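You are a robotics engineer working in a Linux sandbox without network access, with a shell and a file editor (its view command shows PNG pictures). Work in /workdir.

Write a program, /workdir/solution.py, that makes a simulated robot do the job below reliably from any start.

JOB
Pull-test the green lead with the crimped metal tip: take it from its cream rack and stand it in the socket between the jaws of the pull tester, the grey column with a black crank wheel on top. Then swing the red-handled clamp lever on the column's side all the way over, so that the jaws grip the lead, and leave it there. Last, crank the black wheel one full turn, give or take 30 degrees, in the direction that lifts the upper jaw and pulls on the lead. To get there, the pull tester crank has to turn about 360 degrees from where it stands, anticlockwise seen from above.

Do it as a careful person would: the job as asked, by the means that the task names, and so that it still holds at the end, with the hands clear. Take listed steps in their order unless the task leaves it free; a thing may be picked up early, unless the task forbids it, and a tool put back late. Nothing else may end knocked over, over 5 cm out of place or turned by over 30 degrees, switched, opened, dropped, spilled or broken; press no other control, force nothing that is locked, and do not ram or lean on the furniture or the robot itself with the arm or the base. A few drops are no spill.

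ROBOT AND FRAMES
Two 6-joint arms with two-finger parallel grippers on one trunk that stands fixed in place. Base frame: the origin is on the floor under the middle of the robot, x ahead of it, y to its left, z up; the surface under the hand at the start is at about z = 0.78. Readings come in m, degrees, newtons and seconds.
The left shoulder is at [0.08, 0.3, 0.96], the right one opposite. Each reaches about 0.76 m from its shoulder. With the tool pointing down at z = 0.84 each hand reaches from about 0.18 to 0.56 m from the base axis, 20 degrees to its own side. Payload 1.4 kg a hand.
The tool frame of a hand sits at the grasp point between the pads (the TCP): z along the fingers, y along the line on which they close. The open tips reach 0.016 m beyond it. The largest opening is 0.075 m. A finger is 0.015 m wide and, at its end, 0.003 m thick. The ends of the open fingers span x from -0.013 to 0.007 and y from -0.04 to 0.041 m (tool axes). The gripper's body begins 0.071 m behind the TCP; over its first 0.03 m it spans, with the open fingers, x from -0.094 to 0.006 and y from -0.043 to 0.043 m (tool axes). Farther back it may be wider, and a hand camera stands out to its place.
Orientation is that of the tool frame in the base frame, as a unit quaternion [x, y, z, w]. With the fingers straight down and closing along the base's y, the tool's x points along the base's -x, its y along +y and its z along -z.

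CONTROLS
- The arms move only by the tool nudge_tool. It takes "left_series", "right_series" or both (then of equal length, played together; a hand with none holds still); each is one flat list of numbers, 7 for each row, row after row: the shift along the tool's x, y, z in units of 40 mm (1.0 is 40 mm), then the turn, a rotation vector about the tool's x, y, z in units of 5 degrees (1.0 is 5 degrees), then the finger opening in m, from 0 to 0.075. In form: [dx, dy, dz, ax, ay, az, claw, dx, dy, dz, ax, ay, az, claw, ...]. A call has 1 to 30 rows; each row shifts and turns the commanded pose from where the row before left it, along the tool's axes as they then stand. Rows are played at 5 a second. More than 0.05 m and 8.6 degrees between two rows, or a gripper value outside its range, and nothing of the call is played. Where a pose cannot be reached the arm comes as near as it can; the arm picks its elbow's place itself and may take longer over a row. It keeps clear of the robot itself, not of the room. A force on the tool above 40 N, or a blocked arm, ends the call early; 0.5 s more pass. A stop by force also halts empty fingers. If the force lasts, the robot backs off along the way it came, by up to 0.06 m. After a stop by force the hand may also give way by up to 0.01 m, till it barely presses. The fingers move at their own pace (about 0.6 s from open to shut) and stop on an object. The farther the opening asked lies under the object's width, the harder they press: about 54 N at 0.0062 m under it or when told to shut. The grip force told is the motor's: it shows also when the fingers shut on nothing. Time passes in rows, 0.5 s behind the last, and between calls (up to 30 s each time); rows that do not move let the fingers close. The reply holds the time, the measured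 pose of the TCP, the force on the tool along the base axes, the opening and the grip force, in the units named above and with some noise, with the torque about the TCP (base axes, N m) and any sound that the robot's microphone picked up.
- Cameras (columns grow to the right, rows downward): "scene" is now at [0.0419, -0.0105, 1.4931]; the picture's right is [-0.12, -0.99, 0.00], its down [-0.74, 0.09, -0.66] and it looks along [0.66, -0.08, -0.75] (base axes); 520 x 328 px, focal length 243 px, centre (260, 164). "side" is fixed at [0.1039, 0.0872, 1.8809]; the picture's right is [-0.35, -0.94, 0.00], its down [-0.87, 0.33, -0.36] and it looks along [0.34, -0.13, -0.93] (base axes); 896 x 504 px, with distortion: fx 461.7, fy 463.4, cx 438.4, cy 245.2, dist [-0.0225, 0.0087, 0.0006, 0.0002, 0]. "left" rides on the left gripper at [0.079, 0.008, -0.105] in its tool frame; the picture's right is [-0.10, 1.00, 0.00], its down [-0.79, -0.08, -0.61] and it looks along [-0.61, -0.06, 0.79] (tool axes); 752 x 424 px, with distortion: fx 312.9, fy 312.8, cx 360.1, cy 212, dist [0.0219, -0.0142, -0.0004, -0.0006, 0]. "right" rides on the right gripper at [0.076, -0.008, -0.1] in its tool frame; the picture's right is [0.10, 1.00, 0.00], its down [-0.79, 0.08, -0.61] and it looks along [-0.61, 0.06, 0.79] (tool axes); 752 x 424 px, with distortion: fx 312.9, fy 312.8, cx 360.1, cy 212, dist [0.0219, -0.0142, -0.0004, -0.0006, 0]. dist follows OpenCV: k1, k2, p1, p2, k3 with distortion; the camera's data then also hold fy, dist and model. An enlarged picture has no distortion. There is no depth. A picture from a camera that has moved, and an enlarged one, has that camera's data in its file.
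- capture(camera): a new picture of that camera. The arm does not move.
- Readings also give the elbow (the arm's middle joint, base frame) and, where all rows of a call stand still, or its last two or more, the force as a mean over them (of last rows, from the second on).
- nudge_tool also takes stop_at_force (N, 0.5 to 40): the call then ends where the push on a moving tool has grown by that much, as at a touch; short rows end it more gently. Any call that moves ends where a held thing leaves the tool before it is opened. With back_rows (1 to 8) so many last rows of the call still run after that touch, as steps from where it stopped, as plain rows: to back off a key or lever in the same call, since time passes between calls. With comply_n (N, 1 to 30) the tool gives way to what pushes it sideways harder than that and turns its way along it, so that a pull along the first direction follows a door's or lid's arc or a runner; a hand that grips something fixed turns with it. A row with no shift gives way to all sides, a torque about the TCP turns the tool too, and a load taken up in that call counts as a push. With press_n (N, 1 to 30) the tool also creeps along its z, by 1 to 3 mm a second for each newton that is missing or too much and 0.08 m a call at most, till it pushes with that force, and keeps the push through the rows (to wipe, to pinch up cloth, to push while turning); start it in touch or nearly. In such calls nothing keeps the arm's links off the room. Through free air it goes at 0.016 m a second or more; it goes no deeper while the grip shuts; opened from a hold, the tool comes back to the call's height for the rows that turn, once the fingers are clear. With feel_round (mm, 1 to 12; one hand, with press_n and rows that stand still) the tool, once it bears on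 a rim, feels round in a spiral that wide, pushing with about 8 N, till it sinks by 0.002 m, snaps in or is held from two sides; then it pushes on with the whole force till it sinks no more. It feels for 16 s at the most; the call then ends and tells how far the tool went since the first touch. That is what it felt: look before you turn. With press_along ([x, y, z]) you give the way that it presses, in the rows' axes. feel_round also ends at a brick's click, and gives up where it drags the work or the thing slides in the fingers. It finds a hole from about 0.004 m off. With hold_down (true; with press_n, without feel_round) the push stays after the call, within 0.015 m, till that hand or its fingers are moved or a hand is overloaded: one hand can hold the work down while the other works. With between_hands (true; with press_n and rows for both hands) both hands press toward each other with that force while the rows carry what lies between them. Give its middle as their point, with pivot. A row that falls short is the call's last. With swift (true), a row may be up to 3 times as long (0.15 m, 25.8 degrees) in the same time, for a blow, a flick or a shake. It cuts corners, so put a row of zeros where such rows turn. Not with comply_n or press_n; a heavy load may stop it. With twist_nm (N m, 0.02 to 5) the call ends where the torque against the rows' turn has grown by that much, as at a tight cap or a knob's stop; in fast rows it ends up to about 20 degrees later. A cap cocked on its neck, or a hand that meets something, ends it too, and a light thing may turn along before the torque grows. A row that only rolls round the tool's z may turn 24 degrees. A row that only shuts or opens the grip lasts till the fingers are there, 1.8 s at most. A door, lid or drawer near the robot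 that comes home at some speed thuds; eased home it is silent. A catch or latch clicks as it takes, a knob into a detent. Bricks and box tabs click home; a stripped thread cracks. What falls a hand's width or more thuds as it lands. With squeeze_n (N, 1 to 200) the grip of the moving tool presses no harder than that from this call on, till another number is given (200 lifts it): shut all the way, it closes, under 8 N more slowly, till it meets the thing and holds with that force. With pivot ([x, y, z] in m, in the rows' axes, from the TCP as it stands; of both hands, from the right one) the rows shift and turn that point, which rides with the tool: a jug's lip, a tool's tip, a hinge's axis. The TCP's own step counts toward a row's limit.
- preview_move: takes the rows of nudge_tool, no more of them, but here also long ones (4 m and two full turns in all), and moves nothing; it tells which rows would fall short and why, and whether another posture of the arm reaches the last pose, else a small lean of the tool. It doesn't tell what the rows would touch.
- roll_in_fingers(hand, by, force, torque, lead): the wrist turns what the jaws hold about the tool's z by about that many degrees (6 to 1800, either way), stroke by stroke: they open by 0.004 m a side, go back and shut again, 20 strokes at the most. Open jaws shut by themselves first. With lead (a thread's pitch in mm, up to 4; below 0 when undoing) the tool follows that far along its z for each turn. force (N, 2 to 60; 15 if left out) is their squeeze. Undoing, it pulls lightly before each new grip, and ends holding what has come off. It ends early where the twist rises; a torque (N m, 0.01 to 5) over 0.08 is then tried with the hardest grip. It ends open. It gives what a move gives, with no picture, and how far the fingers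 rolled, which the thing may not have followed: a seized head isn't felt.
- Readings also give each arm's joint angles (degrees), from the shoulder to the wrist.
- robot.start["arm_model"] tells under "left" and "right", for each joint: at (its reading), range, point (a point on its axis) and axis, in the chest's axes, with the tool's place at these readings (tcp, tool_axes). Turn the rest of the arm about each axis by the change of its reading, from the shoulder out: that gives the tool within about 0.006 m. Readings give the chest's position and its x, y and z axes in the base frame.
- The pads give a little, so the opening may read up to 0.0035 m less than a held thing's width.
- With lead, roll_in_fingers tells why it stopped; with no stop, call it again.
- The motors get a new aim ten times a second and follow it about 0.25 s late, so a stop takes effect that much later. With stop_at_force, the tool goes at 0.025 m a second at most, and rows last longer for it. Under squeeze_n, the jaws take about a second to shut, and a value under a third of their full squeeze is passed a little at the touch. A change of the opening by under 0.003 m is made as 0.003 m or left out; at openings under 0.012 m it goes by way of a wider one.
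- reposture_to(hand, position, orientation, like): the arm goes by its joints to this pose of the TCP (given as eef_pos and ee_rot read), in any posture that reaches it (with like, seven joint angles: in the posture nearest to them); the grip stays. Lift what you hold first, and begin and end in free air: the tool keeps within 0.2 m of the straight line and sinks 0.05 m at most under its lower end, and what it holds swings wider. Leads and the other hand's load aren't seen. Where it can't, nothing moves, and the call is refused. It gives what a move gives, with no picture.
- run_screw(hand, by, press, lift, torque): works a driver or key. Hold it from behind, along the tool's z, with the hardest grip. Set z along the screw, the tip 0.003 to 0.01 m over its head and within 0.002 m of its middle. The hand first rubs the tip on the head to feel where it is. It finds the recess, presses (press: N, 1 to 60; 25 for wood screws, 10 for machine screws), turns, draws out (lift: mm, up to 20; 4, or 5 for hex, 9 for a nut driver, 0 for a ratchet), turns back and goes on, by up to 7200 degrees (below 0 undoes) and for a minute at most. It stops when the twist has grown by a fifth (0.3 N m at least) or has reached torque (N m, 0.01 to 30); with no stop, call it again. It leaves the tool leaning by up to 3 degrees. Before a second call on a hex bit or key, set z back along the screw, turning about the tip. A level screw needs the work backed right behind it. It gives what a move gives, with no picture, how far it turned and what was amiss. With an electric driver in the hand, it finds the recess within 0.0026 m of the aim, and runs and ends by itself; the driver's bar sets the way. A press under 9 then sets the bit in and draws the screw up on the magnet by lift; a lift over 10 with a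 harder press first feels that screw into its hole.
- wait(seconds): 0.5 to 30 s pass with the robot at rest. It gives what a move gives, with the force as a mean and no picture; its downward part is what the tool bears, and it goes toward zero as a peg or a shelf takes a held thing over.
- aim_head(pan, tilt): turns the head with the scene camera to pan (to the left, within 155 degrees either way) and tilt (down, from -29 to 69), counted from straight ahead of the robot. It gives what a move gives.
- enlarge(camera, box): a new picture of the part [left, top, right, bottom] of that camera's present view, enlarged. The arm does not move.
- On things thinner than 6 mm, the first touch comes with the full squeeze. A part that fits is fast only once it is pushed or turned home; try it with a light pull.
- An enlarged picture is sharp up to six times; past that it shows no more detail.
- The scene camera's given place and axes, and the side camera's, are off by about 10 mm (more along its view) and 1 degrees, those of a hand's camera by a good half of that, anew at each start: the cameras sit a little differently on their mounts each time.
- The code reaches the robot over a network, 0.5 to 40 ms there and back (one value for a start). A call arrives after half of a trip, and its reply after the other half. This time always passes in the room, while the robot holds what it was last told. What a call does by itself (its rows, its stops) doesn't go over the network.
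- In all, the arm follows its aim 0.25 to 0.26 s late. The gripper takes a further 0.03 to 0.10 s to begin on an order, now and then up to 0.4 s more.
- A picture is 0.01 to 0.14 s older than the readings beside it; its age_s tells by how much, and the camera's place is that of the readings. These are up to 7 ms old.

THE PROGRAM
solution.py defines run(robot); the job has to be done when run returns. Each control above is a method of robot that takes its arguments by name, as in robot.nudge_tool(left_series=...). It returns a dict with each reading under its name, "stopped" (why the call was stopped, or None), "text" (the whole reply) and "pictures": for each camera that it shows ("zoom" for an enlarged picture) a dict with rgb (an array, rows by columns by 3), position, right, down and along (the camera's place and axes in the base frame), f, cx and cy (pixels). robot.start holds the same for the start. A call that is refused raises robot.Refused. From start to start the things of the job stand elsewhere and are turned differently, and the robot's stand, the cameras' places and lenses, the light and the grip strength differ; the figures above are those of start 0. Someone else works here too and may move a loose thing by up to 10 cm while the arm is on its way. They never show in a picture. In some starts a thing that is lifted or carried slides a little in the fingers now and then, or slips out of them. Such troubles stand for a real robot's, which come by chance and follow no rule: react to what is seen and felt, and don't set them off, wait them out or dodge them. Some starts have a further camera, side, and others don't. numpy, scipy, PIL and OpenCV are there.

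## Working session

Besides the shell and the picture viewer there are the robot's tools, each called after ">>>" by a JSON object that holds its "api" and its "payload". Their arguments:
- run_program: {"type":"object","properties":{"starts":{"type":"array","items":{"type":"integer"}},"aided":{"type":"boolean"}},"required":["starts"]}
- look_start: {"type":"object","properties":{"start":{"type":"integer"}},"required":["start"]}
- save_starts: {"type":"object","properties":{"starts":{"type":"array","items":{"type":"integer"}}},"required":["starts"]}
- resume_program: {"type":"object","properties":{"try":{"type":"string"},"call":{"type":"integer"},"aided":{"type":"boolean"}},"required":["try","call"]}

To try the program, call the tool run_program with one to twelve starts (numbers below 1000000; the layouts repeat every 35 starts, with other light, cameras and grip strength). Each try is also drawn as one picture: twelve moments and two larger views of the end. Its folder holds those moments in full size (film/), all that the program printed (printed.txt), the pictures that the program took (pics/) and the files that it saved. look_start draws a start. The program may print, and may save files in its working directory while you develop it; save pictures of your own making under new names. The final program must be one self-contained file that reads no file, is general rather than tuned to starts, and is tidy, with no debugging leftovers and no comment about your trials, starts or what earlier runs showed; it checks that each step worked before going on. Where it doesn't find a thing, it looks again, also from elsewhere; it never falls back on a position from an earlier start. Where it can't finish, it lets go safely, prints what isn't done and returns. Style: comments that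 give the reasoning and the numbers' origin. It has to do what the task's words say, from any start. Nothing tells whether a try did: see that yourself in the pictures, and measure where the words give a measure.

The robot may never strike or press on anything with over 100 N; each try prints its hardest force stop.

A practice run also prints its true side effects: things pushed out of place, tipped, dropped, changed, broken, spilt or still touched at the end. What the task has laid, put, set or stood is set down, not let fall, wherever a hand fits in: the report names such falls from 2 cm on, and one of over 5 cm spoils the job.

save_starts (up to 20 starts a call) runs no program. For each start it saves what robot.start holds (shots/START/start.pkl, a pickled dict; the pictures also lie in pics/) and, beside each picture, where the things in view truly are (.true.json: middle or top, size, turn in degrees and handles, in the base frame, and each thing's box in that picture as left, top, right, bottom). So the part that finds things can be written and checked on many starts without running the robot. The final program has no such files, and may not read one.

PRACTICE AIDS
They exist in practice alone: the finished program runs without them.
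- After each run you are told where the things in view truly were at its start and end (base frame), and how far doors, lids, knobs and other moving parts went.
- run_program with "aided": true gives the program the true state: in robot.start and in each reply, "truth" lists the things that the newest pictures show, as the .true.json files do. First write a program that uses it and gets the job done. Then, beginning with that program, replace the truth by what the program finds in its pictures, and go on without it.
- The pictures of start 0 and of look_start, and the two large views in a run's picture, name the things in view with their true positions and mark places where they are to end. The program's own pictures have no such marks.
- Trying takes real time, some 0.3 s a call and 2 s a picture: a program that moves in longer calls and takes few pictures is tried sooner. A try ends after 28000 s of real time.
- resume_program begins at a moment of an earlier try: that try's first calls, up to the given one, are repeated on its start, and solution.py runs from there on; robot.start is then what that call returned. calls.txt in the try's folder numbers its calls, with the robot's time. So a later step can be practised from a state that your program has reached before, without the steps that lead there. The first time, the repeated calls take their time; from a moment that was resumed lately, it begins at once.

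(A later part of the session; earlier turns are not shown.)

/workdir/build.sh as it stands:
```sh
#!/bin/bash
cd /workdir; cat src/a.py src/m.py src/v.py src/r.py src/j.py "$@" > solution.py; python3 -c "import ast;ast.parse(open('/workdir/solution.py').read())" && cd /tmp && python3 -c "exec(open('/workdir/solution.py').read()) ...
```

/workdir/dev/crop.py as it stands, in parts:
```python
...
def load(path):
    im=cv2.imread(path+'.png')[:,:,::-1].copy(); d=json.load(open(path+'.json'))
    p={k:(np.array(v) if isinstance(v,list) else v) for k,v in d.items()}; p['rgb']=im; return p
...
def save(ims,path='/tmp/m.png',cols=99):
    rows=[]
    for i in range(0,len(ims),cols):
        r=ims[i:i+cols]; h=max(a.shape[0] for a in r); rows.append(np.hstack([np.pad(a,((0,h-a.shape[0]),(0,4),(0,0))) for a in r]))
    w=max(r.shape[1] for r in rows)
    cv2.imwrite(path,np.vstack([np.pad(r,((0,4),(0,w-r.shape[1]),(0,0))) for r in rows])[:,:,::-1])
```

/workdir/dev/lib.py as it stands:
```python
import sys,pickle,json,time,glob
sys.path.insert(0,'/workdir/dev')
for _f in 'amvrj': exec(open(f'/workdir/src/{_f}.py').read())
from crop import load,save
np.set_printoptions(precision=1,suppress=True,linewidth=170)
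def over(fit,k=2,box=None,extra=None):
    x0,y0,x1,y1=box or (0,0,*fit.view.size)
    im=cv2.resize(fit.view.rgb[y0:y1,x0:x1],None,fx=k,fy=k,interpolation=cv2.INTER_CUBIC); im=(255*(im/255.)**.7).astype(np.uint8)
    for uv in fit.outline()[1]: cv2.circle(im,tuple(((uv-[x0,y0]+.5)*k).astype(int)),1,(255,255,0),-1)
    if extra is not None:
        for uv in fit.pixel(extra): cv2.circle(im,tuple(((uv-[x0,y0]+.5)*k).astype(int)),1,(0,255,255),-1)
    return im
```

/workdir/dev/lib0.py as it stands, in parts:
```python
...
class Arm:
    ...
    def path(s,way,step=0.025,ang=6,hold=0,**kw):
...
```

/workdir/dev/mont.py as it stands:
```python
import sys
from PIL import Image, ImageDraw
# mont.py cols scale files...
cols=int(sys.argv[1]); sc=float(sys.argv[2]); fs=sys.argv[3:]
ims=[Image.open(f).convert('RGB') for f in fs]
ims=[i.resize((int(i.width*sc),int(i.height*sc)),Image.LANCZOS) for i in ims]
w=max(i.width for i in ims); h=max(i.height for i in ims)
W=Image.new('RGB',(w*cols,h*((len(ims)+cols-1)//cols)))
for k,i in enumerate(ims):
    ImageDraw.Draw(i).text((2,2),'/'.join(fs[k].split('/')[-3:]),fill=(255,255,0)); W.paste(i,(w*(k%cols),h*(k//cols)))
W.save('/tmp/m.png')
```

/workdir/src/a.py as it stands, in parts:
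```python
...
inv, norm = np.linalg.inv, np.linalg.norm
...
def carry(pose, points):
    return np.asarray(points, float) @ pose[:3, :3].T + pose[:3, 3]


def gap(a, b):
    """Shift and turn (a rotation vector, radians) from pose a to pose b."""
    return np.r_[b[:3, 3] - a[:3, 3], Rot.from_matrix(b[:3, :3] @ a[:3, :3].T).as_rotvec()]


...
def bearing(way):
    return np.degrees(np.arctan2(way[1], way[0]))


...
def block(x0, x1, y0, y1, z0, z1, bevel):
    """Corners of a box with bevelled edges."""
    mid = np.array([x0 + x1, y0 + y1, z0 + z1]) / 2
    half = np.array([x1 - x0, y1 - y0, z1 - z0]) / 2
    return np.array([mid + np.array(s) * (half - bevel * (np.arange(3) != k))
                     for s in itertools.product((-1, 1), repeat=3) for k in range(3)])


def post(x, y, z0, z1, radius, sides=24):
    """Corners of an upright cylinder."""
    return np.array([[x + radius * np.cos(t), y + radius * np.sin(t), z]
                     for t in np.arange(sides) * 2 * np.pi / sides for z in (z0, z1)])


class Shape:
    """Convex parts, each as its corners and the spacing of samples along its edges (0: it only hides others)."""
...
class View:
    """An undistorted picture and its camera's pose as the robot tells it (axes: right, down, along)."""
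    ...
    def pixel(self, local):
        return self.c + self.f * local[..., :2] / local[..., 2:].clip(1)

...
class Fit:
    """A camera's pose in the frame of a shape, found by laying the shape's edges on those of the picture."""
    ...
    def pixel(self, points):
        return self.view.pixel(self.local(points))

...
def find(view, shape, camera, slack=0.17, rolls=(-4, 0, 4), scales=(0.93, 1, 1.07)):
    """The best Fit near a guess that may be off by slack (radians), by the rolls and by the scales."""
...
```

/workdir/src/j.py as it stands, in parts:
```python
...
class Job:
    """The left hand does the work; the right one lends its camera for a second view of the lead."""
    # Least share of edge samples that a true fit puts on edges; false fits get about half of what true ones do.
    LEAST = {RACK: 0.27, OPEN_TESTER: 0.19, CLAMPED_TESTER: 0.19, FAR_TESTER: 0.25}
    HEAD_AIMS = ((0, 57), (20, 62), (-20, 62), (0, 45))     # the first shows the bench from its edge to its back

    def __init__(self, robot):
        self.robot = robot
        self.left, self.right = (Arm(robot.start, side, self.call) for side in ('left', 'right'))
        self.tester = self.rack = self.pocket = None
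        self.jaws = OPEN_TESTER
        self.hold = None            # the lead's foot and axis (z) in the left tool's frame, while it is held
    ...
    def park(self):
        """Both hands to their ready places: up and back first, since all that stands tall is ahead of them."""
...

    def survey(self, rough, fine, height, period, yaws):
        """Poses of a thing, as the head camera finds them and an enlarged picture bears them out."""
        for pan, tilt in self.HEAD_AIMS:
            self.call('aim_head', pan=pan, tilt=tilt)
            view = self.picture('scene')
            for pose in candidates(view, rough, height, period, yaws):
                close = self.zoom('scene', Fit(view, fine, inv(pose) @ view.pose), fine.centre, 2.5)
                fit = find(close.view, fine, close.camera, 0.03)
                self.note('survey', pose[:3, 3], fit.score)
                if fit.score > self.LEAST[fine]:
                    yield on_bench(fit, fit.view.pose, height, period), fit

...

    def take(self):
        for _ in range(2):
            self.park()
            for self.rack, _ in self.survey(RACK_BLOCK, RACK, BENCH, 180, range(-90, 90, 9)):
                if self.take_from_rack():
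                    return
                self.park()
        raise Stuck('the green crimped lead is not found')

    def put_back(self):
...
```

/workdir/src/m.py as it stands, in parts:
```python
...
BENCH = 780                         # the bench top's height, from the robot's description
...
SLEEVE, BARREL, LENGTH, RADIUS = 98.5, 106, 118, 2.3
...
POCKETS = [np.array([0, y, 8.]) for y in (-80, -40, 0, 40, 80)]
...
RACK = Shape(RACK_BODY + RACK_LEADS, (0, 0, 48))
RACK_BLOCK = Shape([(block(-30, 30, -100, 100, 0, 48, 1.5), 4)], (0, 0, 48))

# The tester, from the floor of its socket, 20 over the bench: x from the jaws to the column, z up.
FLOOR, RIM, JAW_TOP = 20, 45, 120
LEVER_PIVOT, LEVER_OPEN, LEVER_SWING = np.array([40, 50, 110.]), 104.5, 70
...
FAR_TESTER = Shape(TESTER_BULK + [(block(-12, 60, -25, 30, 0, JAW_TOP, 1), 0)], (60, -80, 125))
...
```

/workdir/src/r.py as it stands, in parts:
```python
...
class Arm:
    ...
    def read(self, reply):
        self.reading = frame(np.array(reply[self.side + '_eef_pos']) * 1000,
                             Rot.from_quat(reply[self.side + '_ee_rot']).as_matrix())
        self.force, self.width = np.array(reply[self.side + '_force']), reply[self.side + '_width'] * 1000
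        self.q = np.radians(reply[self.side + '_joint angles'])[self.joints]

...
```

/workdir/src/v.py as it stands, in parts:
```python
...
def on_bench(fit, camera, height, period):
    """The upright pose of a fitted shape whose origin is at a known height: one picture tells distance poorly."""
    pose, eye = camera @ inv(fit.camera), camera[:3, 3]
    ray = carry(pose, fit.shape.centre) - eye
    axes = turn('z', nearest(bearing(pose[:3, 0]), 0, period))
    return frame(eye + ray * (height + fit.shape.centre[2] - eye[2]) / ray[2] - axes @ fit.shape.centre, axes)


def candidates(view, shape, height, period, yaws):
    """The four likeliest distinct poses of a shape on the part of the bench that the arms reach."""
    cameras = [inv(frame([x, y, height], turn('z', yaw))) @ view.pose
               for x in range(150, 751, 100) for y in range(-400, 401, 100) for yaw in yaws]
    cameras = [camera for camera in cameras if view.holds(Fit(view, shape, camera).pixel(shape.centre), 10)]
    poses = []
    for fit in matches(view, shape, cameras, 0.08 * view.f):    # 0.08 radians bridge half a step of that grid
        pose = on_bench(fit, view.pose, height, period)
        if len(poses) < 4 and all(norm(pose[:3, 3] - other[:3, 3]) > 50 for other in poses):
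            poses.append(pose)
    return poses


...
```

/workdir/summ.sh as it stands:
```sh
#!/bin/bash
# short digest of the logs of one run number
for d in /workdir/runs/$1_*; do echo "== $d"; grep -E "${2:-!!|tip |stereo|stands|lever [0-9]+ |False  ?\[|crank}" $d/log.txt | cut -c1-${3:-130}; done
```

>>> {"api": "run_program", "payload": {"starts": [19,52,54], "aided": true}}

```text
start 19: the program ran to its end; ended at 369 s after 251 calls; force stops 0; side effects: none; picture: runs/022_start19/film.png
truly, at the start (base frame, m): crimped lead middle [0.43, -0.005, 0.847], turned -180.0 degrees; pull tester lead socket top [0.61, 0.02, 0.8], turned -90.0 degrees; pull tester clamp lever middle [0.641, 0.106, 0.91], turned to 0.0 degrees (shut 0.0, open 70.0); pull tester crank middle [0.705, 0.015, 1.032], turned to -0.0 degrees (shut 0.0, open 360.0); parts bin middle [0.43, -0.33, 0.802], turned -90.0 degrees; bare lead middle [0.43, 0.42, 0.847], turned 0.0 degrees; terminal reel middle [0.43, 0.22, 0.791], turned -1.0 degrees; crimped lead middle [0.43, -0.125, 0.847], turned 180.0 degrees; crimping machine start button middle [0.571, 0.349, 0.843], slid to -0.0 (shut 0.0, open 0.004); bare lead middle [0.43, 0.5, 0.847], turned 0.0 degrees; crimping machine power switch middle [0.568, 0.407, 0.84], turned to -0.0 degrees (shut 0.0, open 90.0); pull tester zero button middle [0.571, -0.195, 0.843], slid to -0.0 (shut 0.0, open 0.004); lead rack middle [0.43, 0.5, 0.804], turned -90.0 degrees; crimped lead middle [0.43, -0.085, 0.847], turned 180.0 degrees; sleeved lead middle [0.43, -0.52, 0.847], turned 0.0 degrees; pull tester power switch middle [0.568, -0.137, 0.84], turned to -0.0 degrees (shut 0.0, open 90.0)
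truly, at the end (base frame, m): crimped lead middle [0.612, 0.018, 0.863], turned -180.0 degrees; pull tester lead socket top [0.61, 0.02, 0.8], turned -90.0 degrees; pull tester clamp lever middle [0.613, 0.074, 0.91], turned to 70.0 degrees (shut 0.0, open 70.0); pull tester crank middle [0.705, 0.015, 1.032], turned to 360.0 degrees (shut 0.0, open 360.0); parts bin middle [0.43, -0.33, 0.802], turned -90.0 degrees; terminal reel middle [0.43, 0.22, 0.791], turned -1.0 degrees; crimped lead middle [0.43, -0.125, 0.847], turned -180.0 degrees; pull tester zero button middle [0.571, -0.195, 0.843], slid to -0.0 (shut 0.0, open 0.004); sleeved lead middle [0.43, -0.52, 0.847], turned 0.0 degrees; crimping machine power switch middle [0.568, 0.407, 0.84], turned to -0.0 degrees (shut 0.0, open 90.0); crimped lead middle [0.43, -0.085, 0.847], turned -180.0 degrees; bare lead middle [0.43, 0.5, 0.847], turned 0.0 degrees; pull tester power switch middle [0.568, -0.137, 0.84], turned to -0.0 degrees (shut 0.0, open 90.0); sleeved lead middle [0.43, -0.56, 0.847], turned 0.0 degrees; crimped lead middle [0.43, 0.035, 0.847], turned -180.0 degrees; lead rack middle [0.43, 0.5, 0.804], turned -90.0 degrees
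truly, parts that move: pull tester clamp lever turns from 0 (shut) to 70 (open) degrees: 0 at the start, 0 to 70 on the way, 70 at the end; pull tester crank turns from 0 (shut) to 360 (open) degrees: -0 at the start, -0 to 360.1 on the way, 360 at the end; crimping machine start button slides from 0 (shut) to 4 (open) mm: -0 at the start, -0 to -0 on the way, -0 at the end; crimping machine power switch turns from 0 (shut) to 90 (open) degrees: -0 at the start, -0 to -0 on the way, -0 at the end; pull tester zero button slides from 0 (shut) to 4 (open) mm: -0 at the start, -0 to -0 on the way, -0 at the end; pull tester power switch turns from 0 (shut) to 90 (open) degrees: -0 at the start, -0 to -0 on the way, -0 at the end; pull tester upper jaw slides from 0 (shut) to 18 (open) mm: 0 at the start, 0 to 14.4 on the way, 14.4 at the end; pull tester lead nut slides from 0 (shut) to 40 (open) mm: -0 at the start, -0 to 10 on the way, 10 at the end
Done: the lead is clamped in the tester, and the crank has made one turn.

start 52: the program ran to its end; ended at 349 s after 232 calls; force stops 0; side effects: none; picture: runs/022_start52/film.png
truly, at the start (base frame, m): crimped lead middle [0.32, -0.09, 0.847], turned -180.0 degrees; pull tester lead socket top [0.46, -0.03, 0.8], turned -90.0 degrees; pull tester clamp lever middle [0.491, 0.056, 0.91], turned to 0.0 degrees (shut 0.0, open 70.0); pull tester crank middle [0.555, -0.035, 1.032], turned to -0.0 degrees (shut 0.0, open 360.0); bare lead middle [0.28, 0.37, 0.847], turned 0.0 degrees; crimped lead middle [0.32, -0.21, 0.847], turned 180.0 degrees; crimping machine start button middle [0.421, 0.299, 0.843], slid to -0.0 (shut 0.0, open 0.004); parts bin middle [0.28, -0.38, 0.802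], turned -90.0 degrees; crimping machine power switch middle [0.418, 0.357, 0.84], turned to -0.0 degrees (shut 0.0, open 90.0); pull tester zero button middle [0.421, -0.245, 0.843], slid to -0.0 (shut 0.0, open 0.004); crimped lead middle [0.32, -0.17, 0.847], turned 180.0 degrees; bare lead middle [0.28, 0.45, 0.847], turned 0.0 degrees; terminal reel middle [0.28, 0.17, 0.791], turned -1.0 degrees; pull tester power switch middle [0.418, -0.187, 0.84], turned to -0.0 degrees (shut 0.0, open 90.0); lead rack middle [0.28, 0.45, 0.804], turned -90.0 degrees; crimped lead middle [0.32, -0.13, 0.847], turned 180.0 degrees
truly, at the end (base frame, m): crimped lead middle [0.457, -0.032, 0.863], turned 180.0 degrees; pull tester lead socket top [0.46, -0.03, 0.8], turned -90.0 degrees; pull tester clamp lever middle [0.463, 0.024, 0.91], turned to 70.0 degrees (shut 0.0, open 70.0); pull tester crank middle [0.555, -0.035, 1.032], turned to 360.4 degrees (shut 0.0, open 360.0); bare lead middle [0.28, 0.37, 0.847], turned 0.0 degrees; crimped lead middle [0.32, -0.21, 0.847], turned 180.0 degrees; pull tester zero button middle [0.421, -0.245, 0.843], slid to -0.0 (shut 0.0, open 0.004); crimping machine power switch middle [0.418, 0.357, 0.84], turned to -0.0 degrees (shut 0.0, open 90.0); crimped lead middle [0.32, -0.17, 0.847], turned 180.0 degrees; parts bin middle [0.28, -0.38, 0.802], turned -90.0 degrees; pull tester power switch middle [0.418, -0.187, 0.84], turned to -0.0 degrees (shut 0.0, open 90.0); crimped lead middle [0.32, -0.13, 0.847], turned 180.0 degrees; terminal reel middle [0.28, 0.17, 0.791], turned -1.0 degrees; lead rack middle [0.28, 0.45, 0.804], turned -90.0 degrees; bare lead middle [0.28, 0.49, 0.847], turned 0.0 degrees; lead rack middle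 [0.32, -0.13, 0.804], turned 90.0 degrees
truly, parts that move: pull tester clamp lever turns from 0 (shut) to 70 (open) degrees: 0 at the start, 0 to 70 on the way, 70 at the end; pull tester crank turns from 0 (shut) to 360 (open) degrees: -0 at the start, -0 to 360.5 on the way, 360.4 at the end; crimping machine start button slides from 0 (shut) to 4 (open) mm: -0 at the start, -0 to -0 on the way, -0 at the end; crimping machine power switch turns from 0 (shut) to 90 (open) degrees: -0 at the start, -0 to -0 on the way, -0 at the end; pull tester zero button slides from 0 (shut) to 4 (open) mm: -0 at the start, -0 to -0 on the way, -0 at the end; pull tester power switch turns from 0 (shut) to 90 (open) degrees: -0 at the start, -0 to -0 on the way, -0 at the end; pull tester upper jaw slides from 0 (shut) to 18 (open) mm: 0 at the start, 0 to 14.4 on the way, 14.4 at the end; pull tester lead nut slides from 0 (shut) to 40 (open) mm: -0 at the start, -0 to 10 on the way, 10 at the end
Done: the lead is clamped in the tester, and the crank has made one turn.

start 54: the simulator could not run this start; take another
```

```bash
cd /workdir; ./summ.sh 022 '!!|tip |MISSED|stands|lever |go .* False|crank|knob|pitch|calib|clamped|green|stroke' 120; grep -h " look " runs/022_start19/log.txt | cut -c1-80
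```

```text
== /workdir/runs/022_start19
0 calib 0.70 [ 9.8 10.5 -8.4 -0.  -0.4  0.2] 
0 calib 0.73 [ 0.1 -2.4 -5.8 -0.1  0.4  0.3] 
2 head: crank (-90.00 45.00) lever -1.00 
8 pitch 42 -10 
40 green 40.00 0.98 [ -0.   40.1 106.4] 
43 green 40.00 1.00 [  0.   40.1 106.3] 
54 tip [ 0.3  0.5 -9.5] 
108 stands [ 0.1  0.3 -0. ] [ 1.4  5.3 98.5] 0.98 [ 1.4  5.3 99.1] 
136 !!  heard: click 
155 lever 71 70.00 
155   clamped ([0.2 0.3 0. ] [-0.7 -1.3 98.5] 0.94) 
165 stroke -90.00 -41.00 [ 0.5  0.4 -2.2  7.7 11.5 -3.7] 
183 knob -43.00 None  F[ 6.2 -3.6  1.9] w50.2 e37 L70.0 C54.1
186 stroke -43.00 5.71 [ 1.6 -0.3 -4.2 11.2 19.  -7.2] 
206 knob -6.00 None  F[ 9.  -4.4  1.7] w50.4 e36 L70.0 C91.4
210 stroke -6.00 44.00 [ 0.9  0.1  2.7 11.1 19.6 -8.9] 
230 knob 40.00 None  F[ 5.7 -3.3  1.7] w49.5 e37 L70.0 C132.3
234 stroke 40.00 90.00 [ 0.9  0.2 -2.6  8.2 14.5 -6.4] 
251 knob 90.00 (95.00 39.00)  F[ 4.9 -2.5  2.7] w49.5 e37 L70.0 C173.3
255 stroke 95.00 142.75 [-0.2 -0.3 -3.4  3.5  6.3 -2.4] 
276 knob 131.00 (123.00 45.00)  F[ 4.5 -1.9  2.1] w49.7 e35 L70.0 C209.8
280 stroke 123.00 163.75 [ 0.8  0.4 -1.8  1.4  1.8 -0.6] 
298 knob 152.00 (152.00 44.00)  F[-4.5  2.4 -1.5] w50.4 e36 L70.0 C239.9
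302 stroke 152.00 195.33 [ 0.6  0.  -4.   0.5  0.5 -0.3] 
320 knob 187.00 (188.00 52.00)  F[ 2.6 -1.3  2.1] w49.5 e36 L70.0 C278.8
323 stroke 188.00 233.00 [ 0.4 -0.5 -2.9  0.2  0.3 -0.2] 
340 knob 233.00 (240.00 44.00)  F[ 2.7 -1.1  0.6] w49.7 e36 L70.0 C326.6
343 stroke 240.00 274.00 [ 0.3 -0.3 -0.6  3.4  5.3 -1.2] 
360 knob 272.00 None  F[ 4.8 -3.4  2.4] w49.5 e36 L70.0 C360.1
367 head: crank (271.00 45.00) lever 69.00 
== /workdir/runs/022_start52
0 calib 0.61 [-2.8 -2.8  8.   0.1  0.1 -0.2] 
0 calib 0.67 [-6.8 -3.1  9.7 -0.6 -0.1 -0.7] 
2 head: crank (-90.00 45.00) lever 0.00 
8 pitch 48 0 
24 green 40.00 1.00 [ -0.   40.  106.1] 
27 green 40.00 1.00 [  0.   40.  106.4] 
38 tip [ 0.1 -0.2 -8.3] 
92 stands [-0.  -0.4  0. ] [ 0.4  5.5 98.5] 0.94 [ 0.4  5.3 94.6] 
122 !!  heard: click 
142 lever 72 70.00 
142   clamped ([-1.2 -2.6 -0. ] [-1.9 -3.9 98.5] 1.00) 
156 stroke -90.00 -41.00 [-0.3 -0.4 -2.7 -0.4  0.5 -0.3] 
172 knob -44.00 (-45.00 41.00)  F[ 0.6 -0.1  1.1] w50.0 e72 L70.0 C45.5
177 stroke -45.00 4.00 [-0.6 -0.   2.6  0.2 -0.1  0.1] 
194 knob 1.00 (2.00 45.00)  F[3.5 1.2 0.8] w50.4 e66 L70.0 C92.0
196 stroke 2.00 50.67 [ 0.9  1.7  4.1  0.6 -0.4 -0.3] 
216 knob 39.00 (42.00 48.00)  F[3.5 1.2 2.3] w49.7 e71 L70.0 C131.6
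219 stroke 42.00 91.60 [ 0.3  0.7  0.7  0.2  0.1 -0.1] 
237 knob 93.00 (96.00 43.00)  F[-0.6 -1.2 -0.5] w49.7 e79 L70.0 C181.4
240 stroke 96.00 143.50 [-0.9  1.   2.1  0.2 -0.   0.2] 
259 knob 140.00 (127.00 47.00)  F[1.4 0.7 1.3] w49.7 e90 L70.0 C221.9
261 stroke 127.00 166.75 [ 1.9  2.2 -3.1 -0.2  0.4 -0.3] 
279 knob 163.00 (162.00 45.00)  F[-0.2 -0.4  0.2] w49.7 e93 L70.0 C251.7
281 stroke 162.00 202.00 [ 0.6  2.4 -2.1 -0.   0.6 -0.4] 
300 knob 193.00 (190.00 44.00)  F[1.  1.8 0.7] w50.4 e95 L70.0 C280.2
302 stroke 190.00 234.00 [ 0.8  2.2 -3.7 -0.3  0.6 -0.3] 
321 knob 235.00 (234.00 47.00)  F[1.3 1.1 1.4] w50.0 e92 L70.0 C323.5
325 stroke 234.00 274.00 [-0.1  0.5  3.9  0.3 -0.3 -0.1] 
340 knob 271.00 (271.00 45.00)  F[-2.1 -0.9 -1.6] w50.4 e85 L70.0 C360.5
347 head: crank (271.00 45.00) lever 69.00 
8 look left 0.30 [-8.4 25.5 -8.3 -0.   2.9  2.1] 
40 look left 0.44 [10.4 -1.1  0.1  0.9 -0.4  0.1] 
43 look left 0.50 [ 1.1  0.2 -5.3  0.9 -0.1 -1.3] 
54 look left 0.51 [ 0.4  0.1  0.6  0.  -0.  -0. ] 
57 look left 0.46 [-0.2 -0.3 -0.   0.  -0.   0. ] 
63 look left 0.34 [-4.7  7.1  0.6 -1.1  0.6 -0.9] 
69 look left 0.35 [ 0.2 -0.7 -0.3 -0.   0.  -0.2] 
69 look right 0.30 [-2.2 15.9 -2.6 -1.2 -0.3  3.2] 
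74 look left 0.35 [ 0.2  1.1 -0.7 -0.1 -0.   0.1] 
83 look left 0.35 [ 0.6  1.7 -0.3  0.   0.1  0.1] 
83 look right 0.31 [-0.3 -0.1  0.2 -0.   0.   0. ] 
94 look left 0.36 [ 0.4  1.2 -0.  -0.  -0.1  0.1] 
94 look right 0.30 [-0.   0.1  0.  -0.   0.   0. ] 
108 look left 0.35 [ 0.3 -0.1 -0.2  0.1  0.   0.1] 
116 look left 0.29 [-7.1 -0.6  5.2 -3.5  2.1  0.2] 
124 look left 0.26 [ 0.1 -0.5  0.  -0.   0.1  0. ] 
155 look left 0.36 [ 4.7  0.6 -2.3  3.6  1.7 -0.3] 
158 look left 0.29 [-1.7 -6.7 -5.6 -0.4 -0.9  1.1] 
```

```bash
cd /workdir; sed -n 1,22p runs/022_start19/log.txt | cut -c1-130; grep -h survey runs/022_start52/log.txt; cd runs/022_start19/pics; ls *scene.png *zoom.png | head -20 | tr '\n' ' '
```

```text
0 calib 0.70 [ 9.8 10.5 -8.4 -0.  -0.4  0.2] 
0 calib 0.73 [ 0.1 -2.4 -5.8 -0.1  0.4  0.3] 
2 survey [610.   51.1 800. ] 0.48 
2 head: crank (-90.00 45.00) lever -1.00 
8 go left True [ 493.4   59.4 1030. ] [-2.   0.7  2.4 -0.3 -0.1 -0.5]  F[-5.3  3.9 -3.7] w24.0 e57 L0.0 C-0.0
8 look left 0.30 [-8.4 25.5 -8.3 -0.   2.9  2.1] 
8 pitch 42 -10 
12 go right True [ 397.7 -297.8  984.2] [ 1.2  0.3 -2.1  0.2  0.4  0.1]  F[ 5.  -0.9  1.5] w75.0 e88 L0.0 C-0.0
15 go left True [398.7 302.9 985.3] [-1.7  0.4  0.7  0.1 -0.4  0.4]  F[-3.3 -0.6 -2.7] w24.0 e88 L0.0 C-0.0
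16 survey [680.2 -16.2 780. ] 0.15 
16 survey [433.7 -27.5 780. ] 0.22 
16 survey [740.9 -25.1 780. ] 0.25 
16 survey [371.8 -26.3 780. ] 0.15 
22 survey [667.1 -17.3 780. ] 0.22 
22 survey [426.4 -26.3 780. ] 0.18 
22 survey [745.1 -19.3 780. ] 0.23 
22 survey [167.9 469.6 780. ] 0.12 
28 survey [433.  -23.5 780. ] 0.21 
28 survey [674.4 -21.1 780. ] 0.22 
28 survey [371.1 -25.8 780. ] 0.10 
28 survey [ 189.1 -431.7  780. ] 0.12 
34 survey [434.7 -26.9 780. ] 0.34 
2 survey [461.3 -22.2 800. ] 0.43 
16 survey [539.2 -90.8 780. ] 0.16 
16 survey [ 317.9 -119.3  780. ] 0.39 
347 survey [461.3 -22.2 800. ] 0.46 
000_scene.png 002_scene.png 003_zoom.png 011_scene.png 012_zoom.png 013_zoom.png 014_zoom.png 015_zoom.png 018_scene.png 019_zoom.png 020_zoom.png 021_zoom.png 022_zoom.png 025_scene.png 026_zoom.png 027_zoom.png 028_zoom.png 029_zoom.png 032_scene.png 033_zoom.png 
```

```bash
cd /workdir; P=runs/022_start19/pics; python3 dev/mont.py 2 1.3 $P/011_scene.png $P/013_zoom.png $P/014_zoom.png $P/033_zoom.png
```

```text
(no output)
```

View /tmp/m.png

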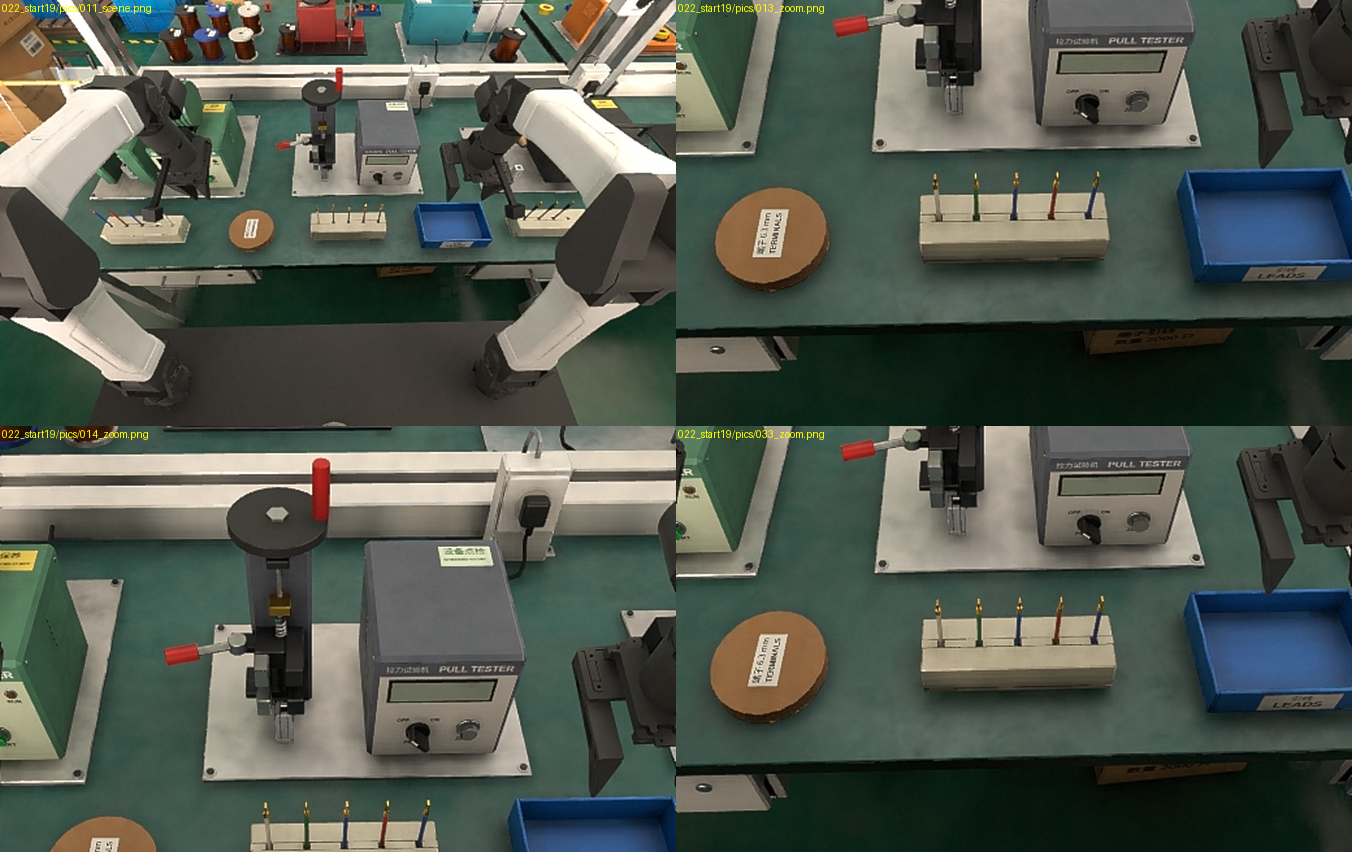

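```bash
cd /workdir; cat dev/crop.py; cat > /tmp/t.py <<'E'
exec(open('/workdir/dev/lib.py').read())
P='/workdir/runs/022_start19/pics/'
ims=[]
for sc,z in (('011_scene','013_zoom'),('018_scene','020_zoom'),('025_scene','026_zoom'),('032_scene','033_zoom')):
    v=View(load(P+sc+'.png')); c=candidates(v,RACK_BLOCK,BENCH,180,range(-90,90,9))
    pose=min(c,key=lambda p:norm(p[:2,3]-[433,-26])); print(pose[:3,3],bearing(pose[:3,0]))
    zv=View(load(P+z+'.png'))
    f=find(zv,RACK,inv(pose)@zv.pose,0.03); print(f.score, gap(f.camera,inv(pose)@zv.pose)*[1,1,1,57,57,57])
    ims.append(over(f,3,(160,100,360,240)))
save(np.vstack([np.hstack(ims[:2]),np.hstack(ims[2:])]))
E
python3 /tmp/t.py
```

```text
import numpy as np, cv2, json
def load(path):
    im=cv2.imread(path+'.png')[:,:,::-1].copy(); d=json.load(open(path+'.json'))
    p={k:(np.array(v) if isinstance(v,list) else v) for k,v in d.items()}; p['rgb']=im; return p
def crop(im,box,k,gamma=0.6,step=20):
    x0,y0,x1,y1=box
    c=cv2.resize(im[y0:y1,x0:x1],None,fx=k,fy=k,interpolation=cv2.INTER_CUBIC)
    c=(255*(c/255.)**gamma).astype(np.uint8)
    for x in range((x0//step+1)*step,x1,step):
        X=int((x-x0+.5)*k); cv2.putText(c,str(x),(X-12,12),0,0.4,(255,255,0),1)
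        for y in range((y0//step+1)*step,y1,step):
            Y=int((y-y0+.5)*k); cv2.drawMarker(c,(X,Y),(0,255,255),cv2.MARKER_CROSS,4,1)
    for y in range((y0//step+1)*step,y1,step): cv2.putText(c,str(y),(0,int((y-y0+.5)*k)+4),0,0.4,(255,255,0),1)
    return c
def save(ims,path='/tmp/m.png',cols=99):
    rows=[]
    for i in range(0,len(ims),cols):
        r=ims[i:i+cols]; h=max(a.shape[0] for a in r); rows.append(np.hstack([np.pad(a,((0,h-a.shape[0]),(0,4),(0,0))) for a in r]))
    w=max(r.shape[1] for r in rows)
    cv2.imwrite(path,np.vstack([np.pad(r,((0,4),(0,w-r.shape[1]),(0,0))) for r in rows])[:,:,::-1])[ WARN:0@0.625] global loadsave.cpp:275 findDecoder imread_('/workdir/runs/022_start19/pics/011_scene.png.png'): can't open/read file: check file path/integrity
Traceback (most recent call last):
  File "/tmp/t.py", line 5, in <module>
    v=View(load(P+sc+'.png')); c=candidates(v,RACK_BLOCK,BENCH,180,range(-90,90,9))
           ~~~~^^^^^^^^^^^^^
  File "/workdir/dev/crop.py", line 3, in load
    im=cv2.imread(path+'.png')[:,:,::-1].copy(); d=json.load(open(path+'.json'))
       ~~~~~~~~~~~~~~~~~~~~~~~^^^^^^^^^^
TypeError: 'NoneType' object is not subscriptable
```

```bash
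cd /workdir; sed -i "s/+'.png'//g; s/save(np.vstack.*/save(ims,cols=2)/" /tmp/t.py; python3 /tmp/t.py
```

```text
[433.7 -27.5 780. ] -1.1258603271577527
0.2232594396340141 [ 86.  -49.9  29.6   1.9   8.5   3.8]
[426.4 -26.3 780. ] -1.1695230132467171
0.18308423852494177 [-26.4 -44.  -74.3   2.   -1.9   3.5]
[433.  -23.5 780. ] -0.9440195380712026
0.20729665060612132 [ 48.2 -61.2 -11.    2.6   4.4   3.8]
[434.7 -26.9 780. ] -1.0413519755845615
0.335399583844509 [-44.1  -6.7 -36.4  -0.7  -3.8   1.9]
```

View /tmp/m.png

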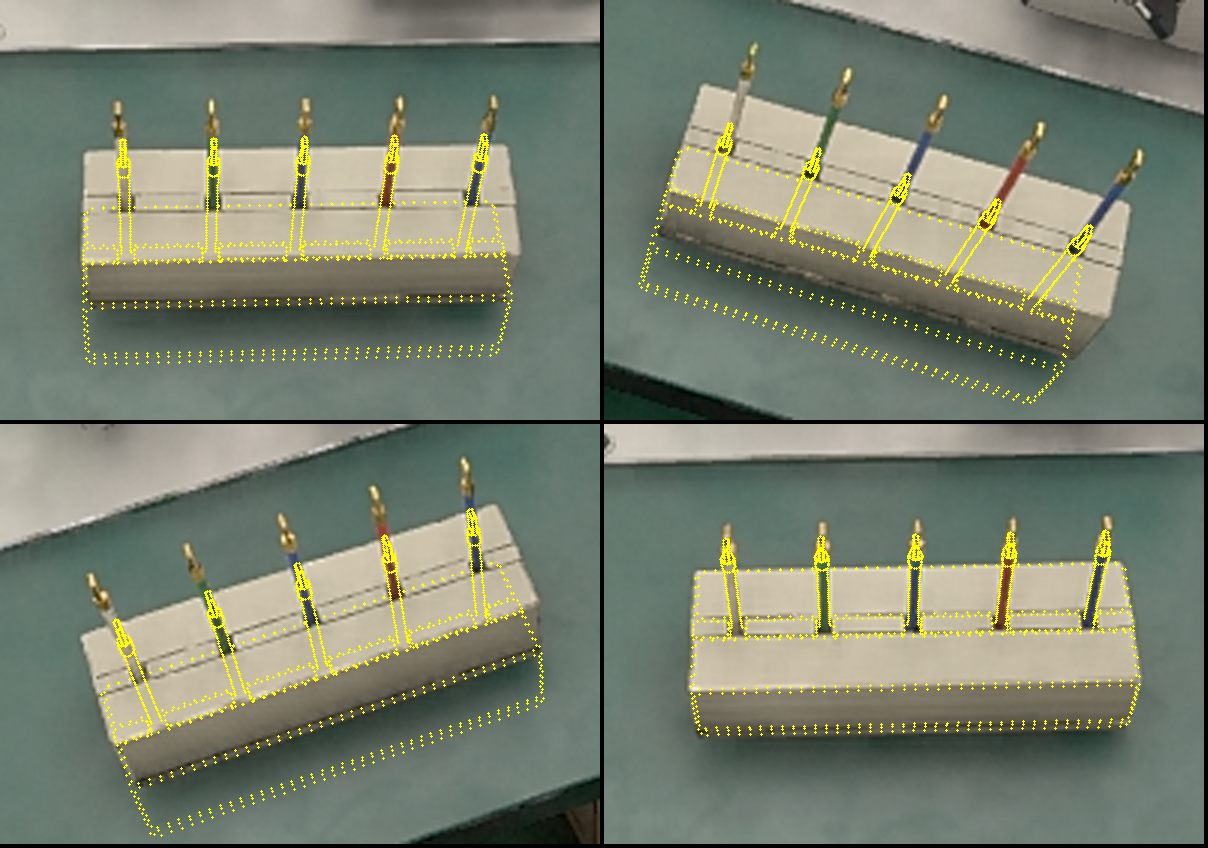

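```bash
cd /workdir; cat > /tmp/t.py <<'E'
exec(open('/workdir/dev/lib.py').read())
import os
FAR_RACK=Shape([(block(-30, 30, -100, 100, 0, 48, 1.5), 3)]+[(post(0,y,48,z+LENGTH,RADIUS,16),8) for _,y,z in POCKETS],(0,0,48))
for d in sorted(glob.glob('/workdir/runs/01[5-9]_*')+glob.glob('/workdir/runs/02[0-2]_*')):
    fs=sorted(f[:-4] for f in glob.glob(d+'/pics/*.png') if ('scene' in f or 'zoom' in f) and '000_' not in f)
    c=None; ns=0
    for f in fs:
        n=int(os.path.basename(f)[:3])
        if n>36: break
        if 'scene' in f:
            ns+=1
            if ns>1: v=View(load(f)); c=candidates(v,RACK_BLOCK,BENCH,180,range(-90,90,9))
            continue
        if c is None: continue
        zv=View(load(f))
        if norm(zv.pose[:3,3]-v.pose[:3,3])>5: continue
        pose=min(c,key=lambda p:norm(Fit(zv,RACK,inv(p)@zv.pose).pixel(RACK.centre)-zv.size/2))
        out=[]
        for sh in (RACK_BLOCK,FAR_RACK):
            fit=find(zv,sh,inv(pose)@zv.pose,0.03); p=on_bench(fit,zv.pose,BENCH,180)
            out.append('%.2f %s'%(fit.score,(p-pose)[:2,3]))
        print(d[-11:],n,pose[:2,3],*out,sep='   ')
E
python3 /tmp/t.py
```

```text
/015_start0   8   [267.  -79.1]   0.51 [ 0.2 -2.9]   0.54 [ 0.5 -2.4]
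016_start19   8   [680.2 -16.3]   0.42 [-22.   -5.8]   0.34 [-21.6  -5.8]
016_start19   9   [433.7 -20.7]   0.51 [-5.1 -6.3]   0.51 [-4.5 -6. ]
016_start23   8   [225.7 -29.8]   0.51 [-5.7 -6.2]   0.50 [-5.6 -6.8]
017_start10   8   [478. -47.]   0.57 [ 0.7 -0.6]   0.54 [ 0.5 -0.6]
017_start10   16   [ 309.8 -290.9]   0.36 [-6.3  2.3]   0.30 [ -6.3 -10.8]
017_start10   17   [321.  443.7]   0.37 [-5.1 -4.1]   0.29 [-4.9  3. ]
017_start10   18   [194.3 453.7]   0.16 [23.8 35.4]   0.11 [24.  35.6]
017_start10   21   [480.4 -44.7]   0.61 [2.2 1.4]   0.59 [2.2 1.4]
017_start10   28   [654.3 -11.8]   0.31 [ 1.7 -0.8]   0.25 [ 1.3 -0.9]
017_start10   29   [179.9 419.1]   0.14 [ 5.5 35.7]   0.12 [-13.9  10.6]
017_start10   30   [691.8 344. ]   0.24 [-20.2  19.5]   0.20 [-13.6  20.1]
017_start10   33   [474.3 -53.2]   0.59 [-1.1  1.5]   0.57 [-0.8  1. ]
017_start19   8   [680.2 -16.2]   0.41 [-23.2  -6.2]   0.33 [-22.7  -6.2]
017_start19   9   [433.7 -27.6]   0.51 [-4.5  0.9]   0.52 [-4.3  1. ]
017_start19   10   [738.  -16.8]   0.42 [-81.7  -5.7]   0.34 [-80.8  -5.6]
017_start19   11   [364.5 -26.2]   0.36 [15.2  2.7]   0.27 [13.1 74.8]
017_start19   15   [426.4 -26.3]   0.52 [-2.6  2. ]   0.52 [-2.1  2.3]
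017_start19   16   [667.1 -17.3]   0.32 [-17.1  -2.4]   0.25 [-16.7  -2.3]
017_start19   17   [745.1 -19.3]   0.32 [-75.2   0.2]   0.30 [-103.   -0.]
017_start19   18   [179.9 477.5]   0.20 [14.9 17.5]   0.14 [21.6 26.3]
017_start19   22   [433.  -23.5]   0.51 [-2.3 -4.1]   0.52 [-2.  -4.1]
017_start19   23   [674.5 -21.1]   0.44 [-10.6  -2.6]   0.35 [-11.4  -2.7]
017_start19   24   [731.1 -20.1]   0.42 [-67.   -3.3]   0.35 [-67.2  -3.5]
017_start19   25   [371.2 -25.8]   0.42 [ 9.5 -7.5]   0.53 [60.  -1.7]
017_start19   29   [434.7 -26.9]   0.51 [-3.1 -3.2]   0.52 [-2.9 -3.2]
017_start24   8   [266.6  -0. ]   0.53 [-4.  -3.1]   0.46 [-3.2 -2.7]
017_start24   15   [516.8 -52.2]   0.26 [-9.8  3.2]   0.18 [-10.1   2.9]
017_start24   16   [ 829.6 -169.8]   0.47 [56.3 -4.7]   0.29 [-3.5  5.1]
017_start24   17   [188.1 459.3]   0.33 [-3.1 28.1]   0.26 [-3.2 31.9]
017_start24   20   [270.   -5.6]   0.49 [-3.2 -2.7]   0.40 [-2.9 -2.2]
017_start24   27   [521.5 -57.7]   0.25 [3.1 1.2]   0.21 [8.5 0.1]
017_start24   28   [ 838.2 -191. ]   0.49 [57.5 -7.1]   0.36 [57.4 -7.1]
017_start24   29   [267.6 471.9]   0.53 [-1.4 16.3]   0.55 [-0.8 15.7]
017_start24   32   [262.7   2. ]   0.52 [-0.5  0.6]   0.42 [-0.   1.3]
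017_start43   8   [379.9  33.7]   0.60 [-3.4 -1.2]   0.61 [-3.1 -1.7]
017_start43   14   [295.2  25.3]   0.37 [  6.7 -41. ]   0.33 [-3.4 26.7]
017_start43   15   [ 295.3 -285.8]   0.41 [-2.9  2.7]   0.31 [-2.7  9.3]
017_start43   16   [288.6 462.9]   0.42 [-2.7  1.3]   0.32 [-2.5  2.8]
017_start43   20   [383.9  36.7]   0.62 [-2.1 -4.7]   0.59 [-1.5 -4.9]
017_start43   27   [182.7 473.1]   0.18 [ 4.7 -2.7]   0.12 [ 3.7 -2.3]
017_start43   28   [298.4  20.3]   0.40 [-2.3 53. ]   0.32 [ -1.3 -33.5]
017_start43   29   [640.1  -2.2]   0.41 [-22.3   1.2]   0.33 [-22.1   1. ]
017_start43   32   [377.6  33.4]   0.60 [-4.8  2.3]   0.64 [-3.7  2.2]
017_start52   8   [539.2 -90.8]   0.35 [12.9 -0.2]   0.24 [-49.   -1.1]
017_start52   9   [590.5 -96.4]   0.38 [-36.6   5.9]   0.30 [-31.7   4.5]
017_start52   10   [ 853.3 -232.4]   0.42 [ 5.3 -3.3]   0.31 [ 5.2 -3.3]
017_start52   11   [ 318.  -119.4]   0.49 [-7.1 -4.8]   0.50 [-7.  -5.2]
/017_start6   8   [578.9 -29.9]   0.39 [-8.1 -2.2]   0.31 [-15.9  -2.7]
/017_start6   9   [629. -31.]   0.37 [-73.8  -1.5]   0.30 [-73.9  -2. ]
/017_start6   10   [393.7 -63.8]   0.49 [ 0. -4.]   0.51 [ 0.2 -3.6]
018_start24   8   [266.6  -0. ]   0.54 [-4.2 -3.4]   0.46 [-3.2 -2.6]
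/018_start6   8   [578.9 -29.9]   0.38 [-8.6 -2.3]   0.29 [-9.4 -2.3]
/018_start6   9   [629. -31.]   0.39 [-73.4  -1.8]   0.31 [-73.3  -1.7]
/018_start6   10   [393.8 -63.7]   0.47 [ 0.3 -3.7]   0.50 [ 0.4 -3.9]
019_start24   8   [266.7  -0. ]   0.54 [-4.2 -3.3]   0.45 [-3.3 -2.8]
020_start19   8   [680.2 -16.2]   0.40 [-23.3  -6.2]   0.33 [-23.7  -6.5]
020_start19   9   [433.7 -27.6]   0.50 [-4.5  1.1]   0.50 [-4.3  1. ]
020_start19   10   [738.  -16.8]   0.43 [-81.8  -6.1]   0.33 [-81.8  -5.9]
020_start19   11   [371.8 -26.3]   0.39 [7.8 3.7]   0.49 [57.5 -0.3]
020_start19   15   [667.6 -19.3]   0.32 [-17.  -0.]   0.25 [-17.6  -0.4]
020_start19   16   [426.4 -26.4]   0.50 [-2.2  2.4]   0.51 [-2.   2.3]
020_start19   17   [745.1 -19.2]   0.37 [-103.8    0.4]   0.34 [-103.9    0.1]
020_start19   18   [179.8 477.6]   0.19 [19.7 23. ]   0.12 [15.6 18.2]
020_start19   22   [433.  -23.5]   0.51 [-2.2 -3.9]   0.51 [-1.9 -4.1]
020_start19   23   [674.5 -21.1]   0.44 [-11.1  -2.6]   0.35 [-10.9  -2.7]
020_start19   24   [741.8 -22.5]   0.43 [-78.8  -1.1]   0.34 [-79.   -1.2]
020_start19   25   [368.9 -31.9]   0.40 [13.2 -0.2]   0.52 [62.3  4.4]
020_start19   29   [434.8 -26.9]   0.50 [-3.2 -3. ]   0.50 [-2.9 -3. ]
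020_start24   8   [266.6   0. ]   0.52 [-4.1 -3.4]   0.47 [-3.2 -3. ]
020_start78   8   [358.2  44.3]   0.62 [-5.4 -1.8]   0.58 [-5.3 -1.7]
022_start19   12   [680.2 -16.2]   0.43 [-22.3  -6.3]   0.35 [-22.1  -6.3]
022_start19   13   [433.7 -27.5]   0.52 [-4.3  1.1]   0.51 [-4.2  0.8]
022_start19   14   [740.9 -25.1]   0.44 [-80.2   3. ]   0.36 [-80.7   2.8]
022_start19   15   [371.8 -26.3]   0.39 [8.3 2.7]   0.48 [57.7 -0.2]
022_start19   19   [667.1 -17.3]   0.33 [-16.   -2.1]   0.26 [-17.1  -2.4]
022_start19   20   [426.4 -26.3]   0.50 [-2.4  2. ]   0.50 [-2.   2.1]
022_start19   21   [745.1 -19.3]   0.31 [-78.6   0.1]   0.32 [-103.8   -0.3]
022_start19   22   [167.9 469.6]   0.21 [1.  9.2]   0.18 [17.5 23.7]
022_start19   26   [433.  -23.5]   0.53 [-2.2 -4.2]   0.52 [-2.2 -4. ]
022_start19   27   [674.4 -21.1]   0.44 [-11.3  -2.7]   0.35 [-11.9  -2.9]
022_start19   28   [371.1 -25.8]   0.39 [10.7  4.6]   0.54 [59.9 -1.7]
022_start19   29   [ 189.1 -431.7]   0.21 [ 7.4 -2.9]   0.11 [15.3 -9.8]
022_start19   33   [434.7 -26.9]   0.49 [-3.2 -3. ]   0.51 [-2.7 -3. ]
022_start52   12   [539.2 -90.8]   0.31 [-7.5  2.9]   0.22 [-8.   2.8]
022_start52   13   [ 317.9 -119.3]   0.50 [ 21.9 -21.5]   0.51 [-6.6 -5.3]
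```

```bash
cd /workdir; python3 - <<'E'
def edit(path,*pairs):
    s=open(path).read()
    for a,b in pairs:
        assert s.count(a)==1,(s.count(a),a)
        s=s.replace(a,b)
    open(path,'w').write(s)
edit('src/m.py',("RACK_BLOCK = Shape([(block(-30, 30, -100, 100, 0, 48, 1.5), 4)], (0, 0, 48))\n",
"""RACK_BLOCK = Shape([(block(-30, 30, -100, 100, 0, 48, 1.5), 4)], (0, 0, 48))
FAR_RACK = Shape([(block(-30, 30, -100, 100, 0, 48, 1.5), 3)] +
                 [(post(0, y, 48, z + LENGTH, RADIUS, 16), 8) for _, y, z in POCKETS], (0, 0, 48))
"""))
edit('src/v.py',("def candidates(view, shape, height, period, yaws):","def candidates(view, shape, height, period, yaws, allowed):"),
("if len(poses) < 4 and all(","if len(poses) < 4 and allowed(pose) and all("))
edit('src/j.py',("def survey(self, rough, fine, height, period, yaws):","def survey(self, rough, fine, height, period, yaws, allowed=lambda pose: True):"),
("candidates(view, rough, height, period, yaws):","candidates(view, rough, height, period, yaws, allowed):"),
("FAR_TESTER: 0.25}","FAR_RACK: 0.34, FAR_TESTER: 0.25}"),
("""    def take(self):
        for _ in range(2):
            self.park()
            for self.rack, _ in self.survey(RACK_BLOCK, RACK, BENCH, 180, range(-90, 90, 9)):
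""","""    def take(self):
        def allowed(pose):          # clear of the tester's plate, and not before the neighbouring machines
            x, y, _ = carry(inv(self.tester), pose[:3, 3])
            return x < -70 and abs(y) < 350

        for _ in range(2):
            self.park()
            for self.rack, _ in self.survey(RACK_BLOCK, FAR_RACK, BENCH, 180, range(-90, 90, 9), allowed):
"""))
E
cat > dev/edit.py <<'E'
def edit(path,*pairs):
    s=open(path).read()
    for a,b in pairs:
        assert s.count(a)==1,(s.count(a),a)
        s=s.replace(a,b)
    open(path,'w').write(s)
def between(path,a,b,new):
    s=open(path).read(); i=s.index(a); j=s.index(b,i); open(path,'w').write(s[:i]+new+s[j:])
E
./build.sh dev/dbg.py
```

```text
(no output)
```

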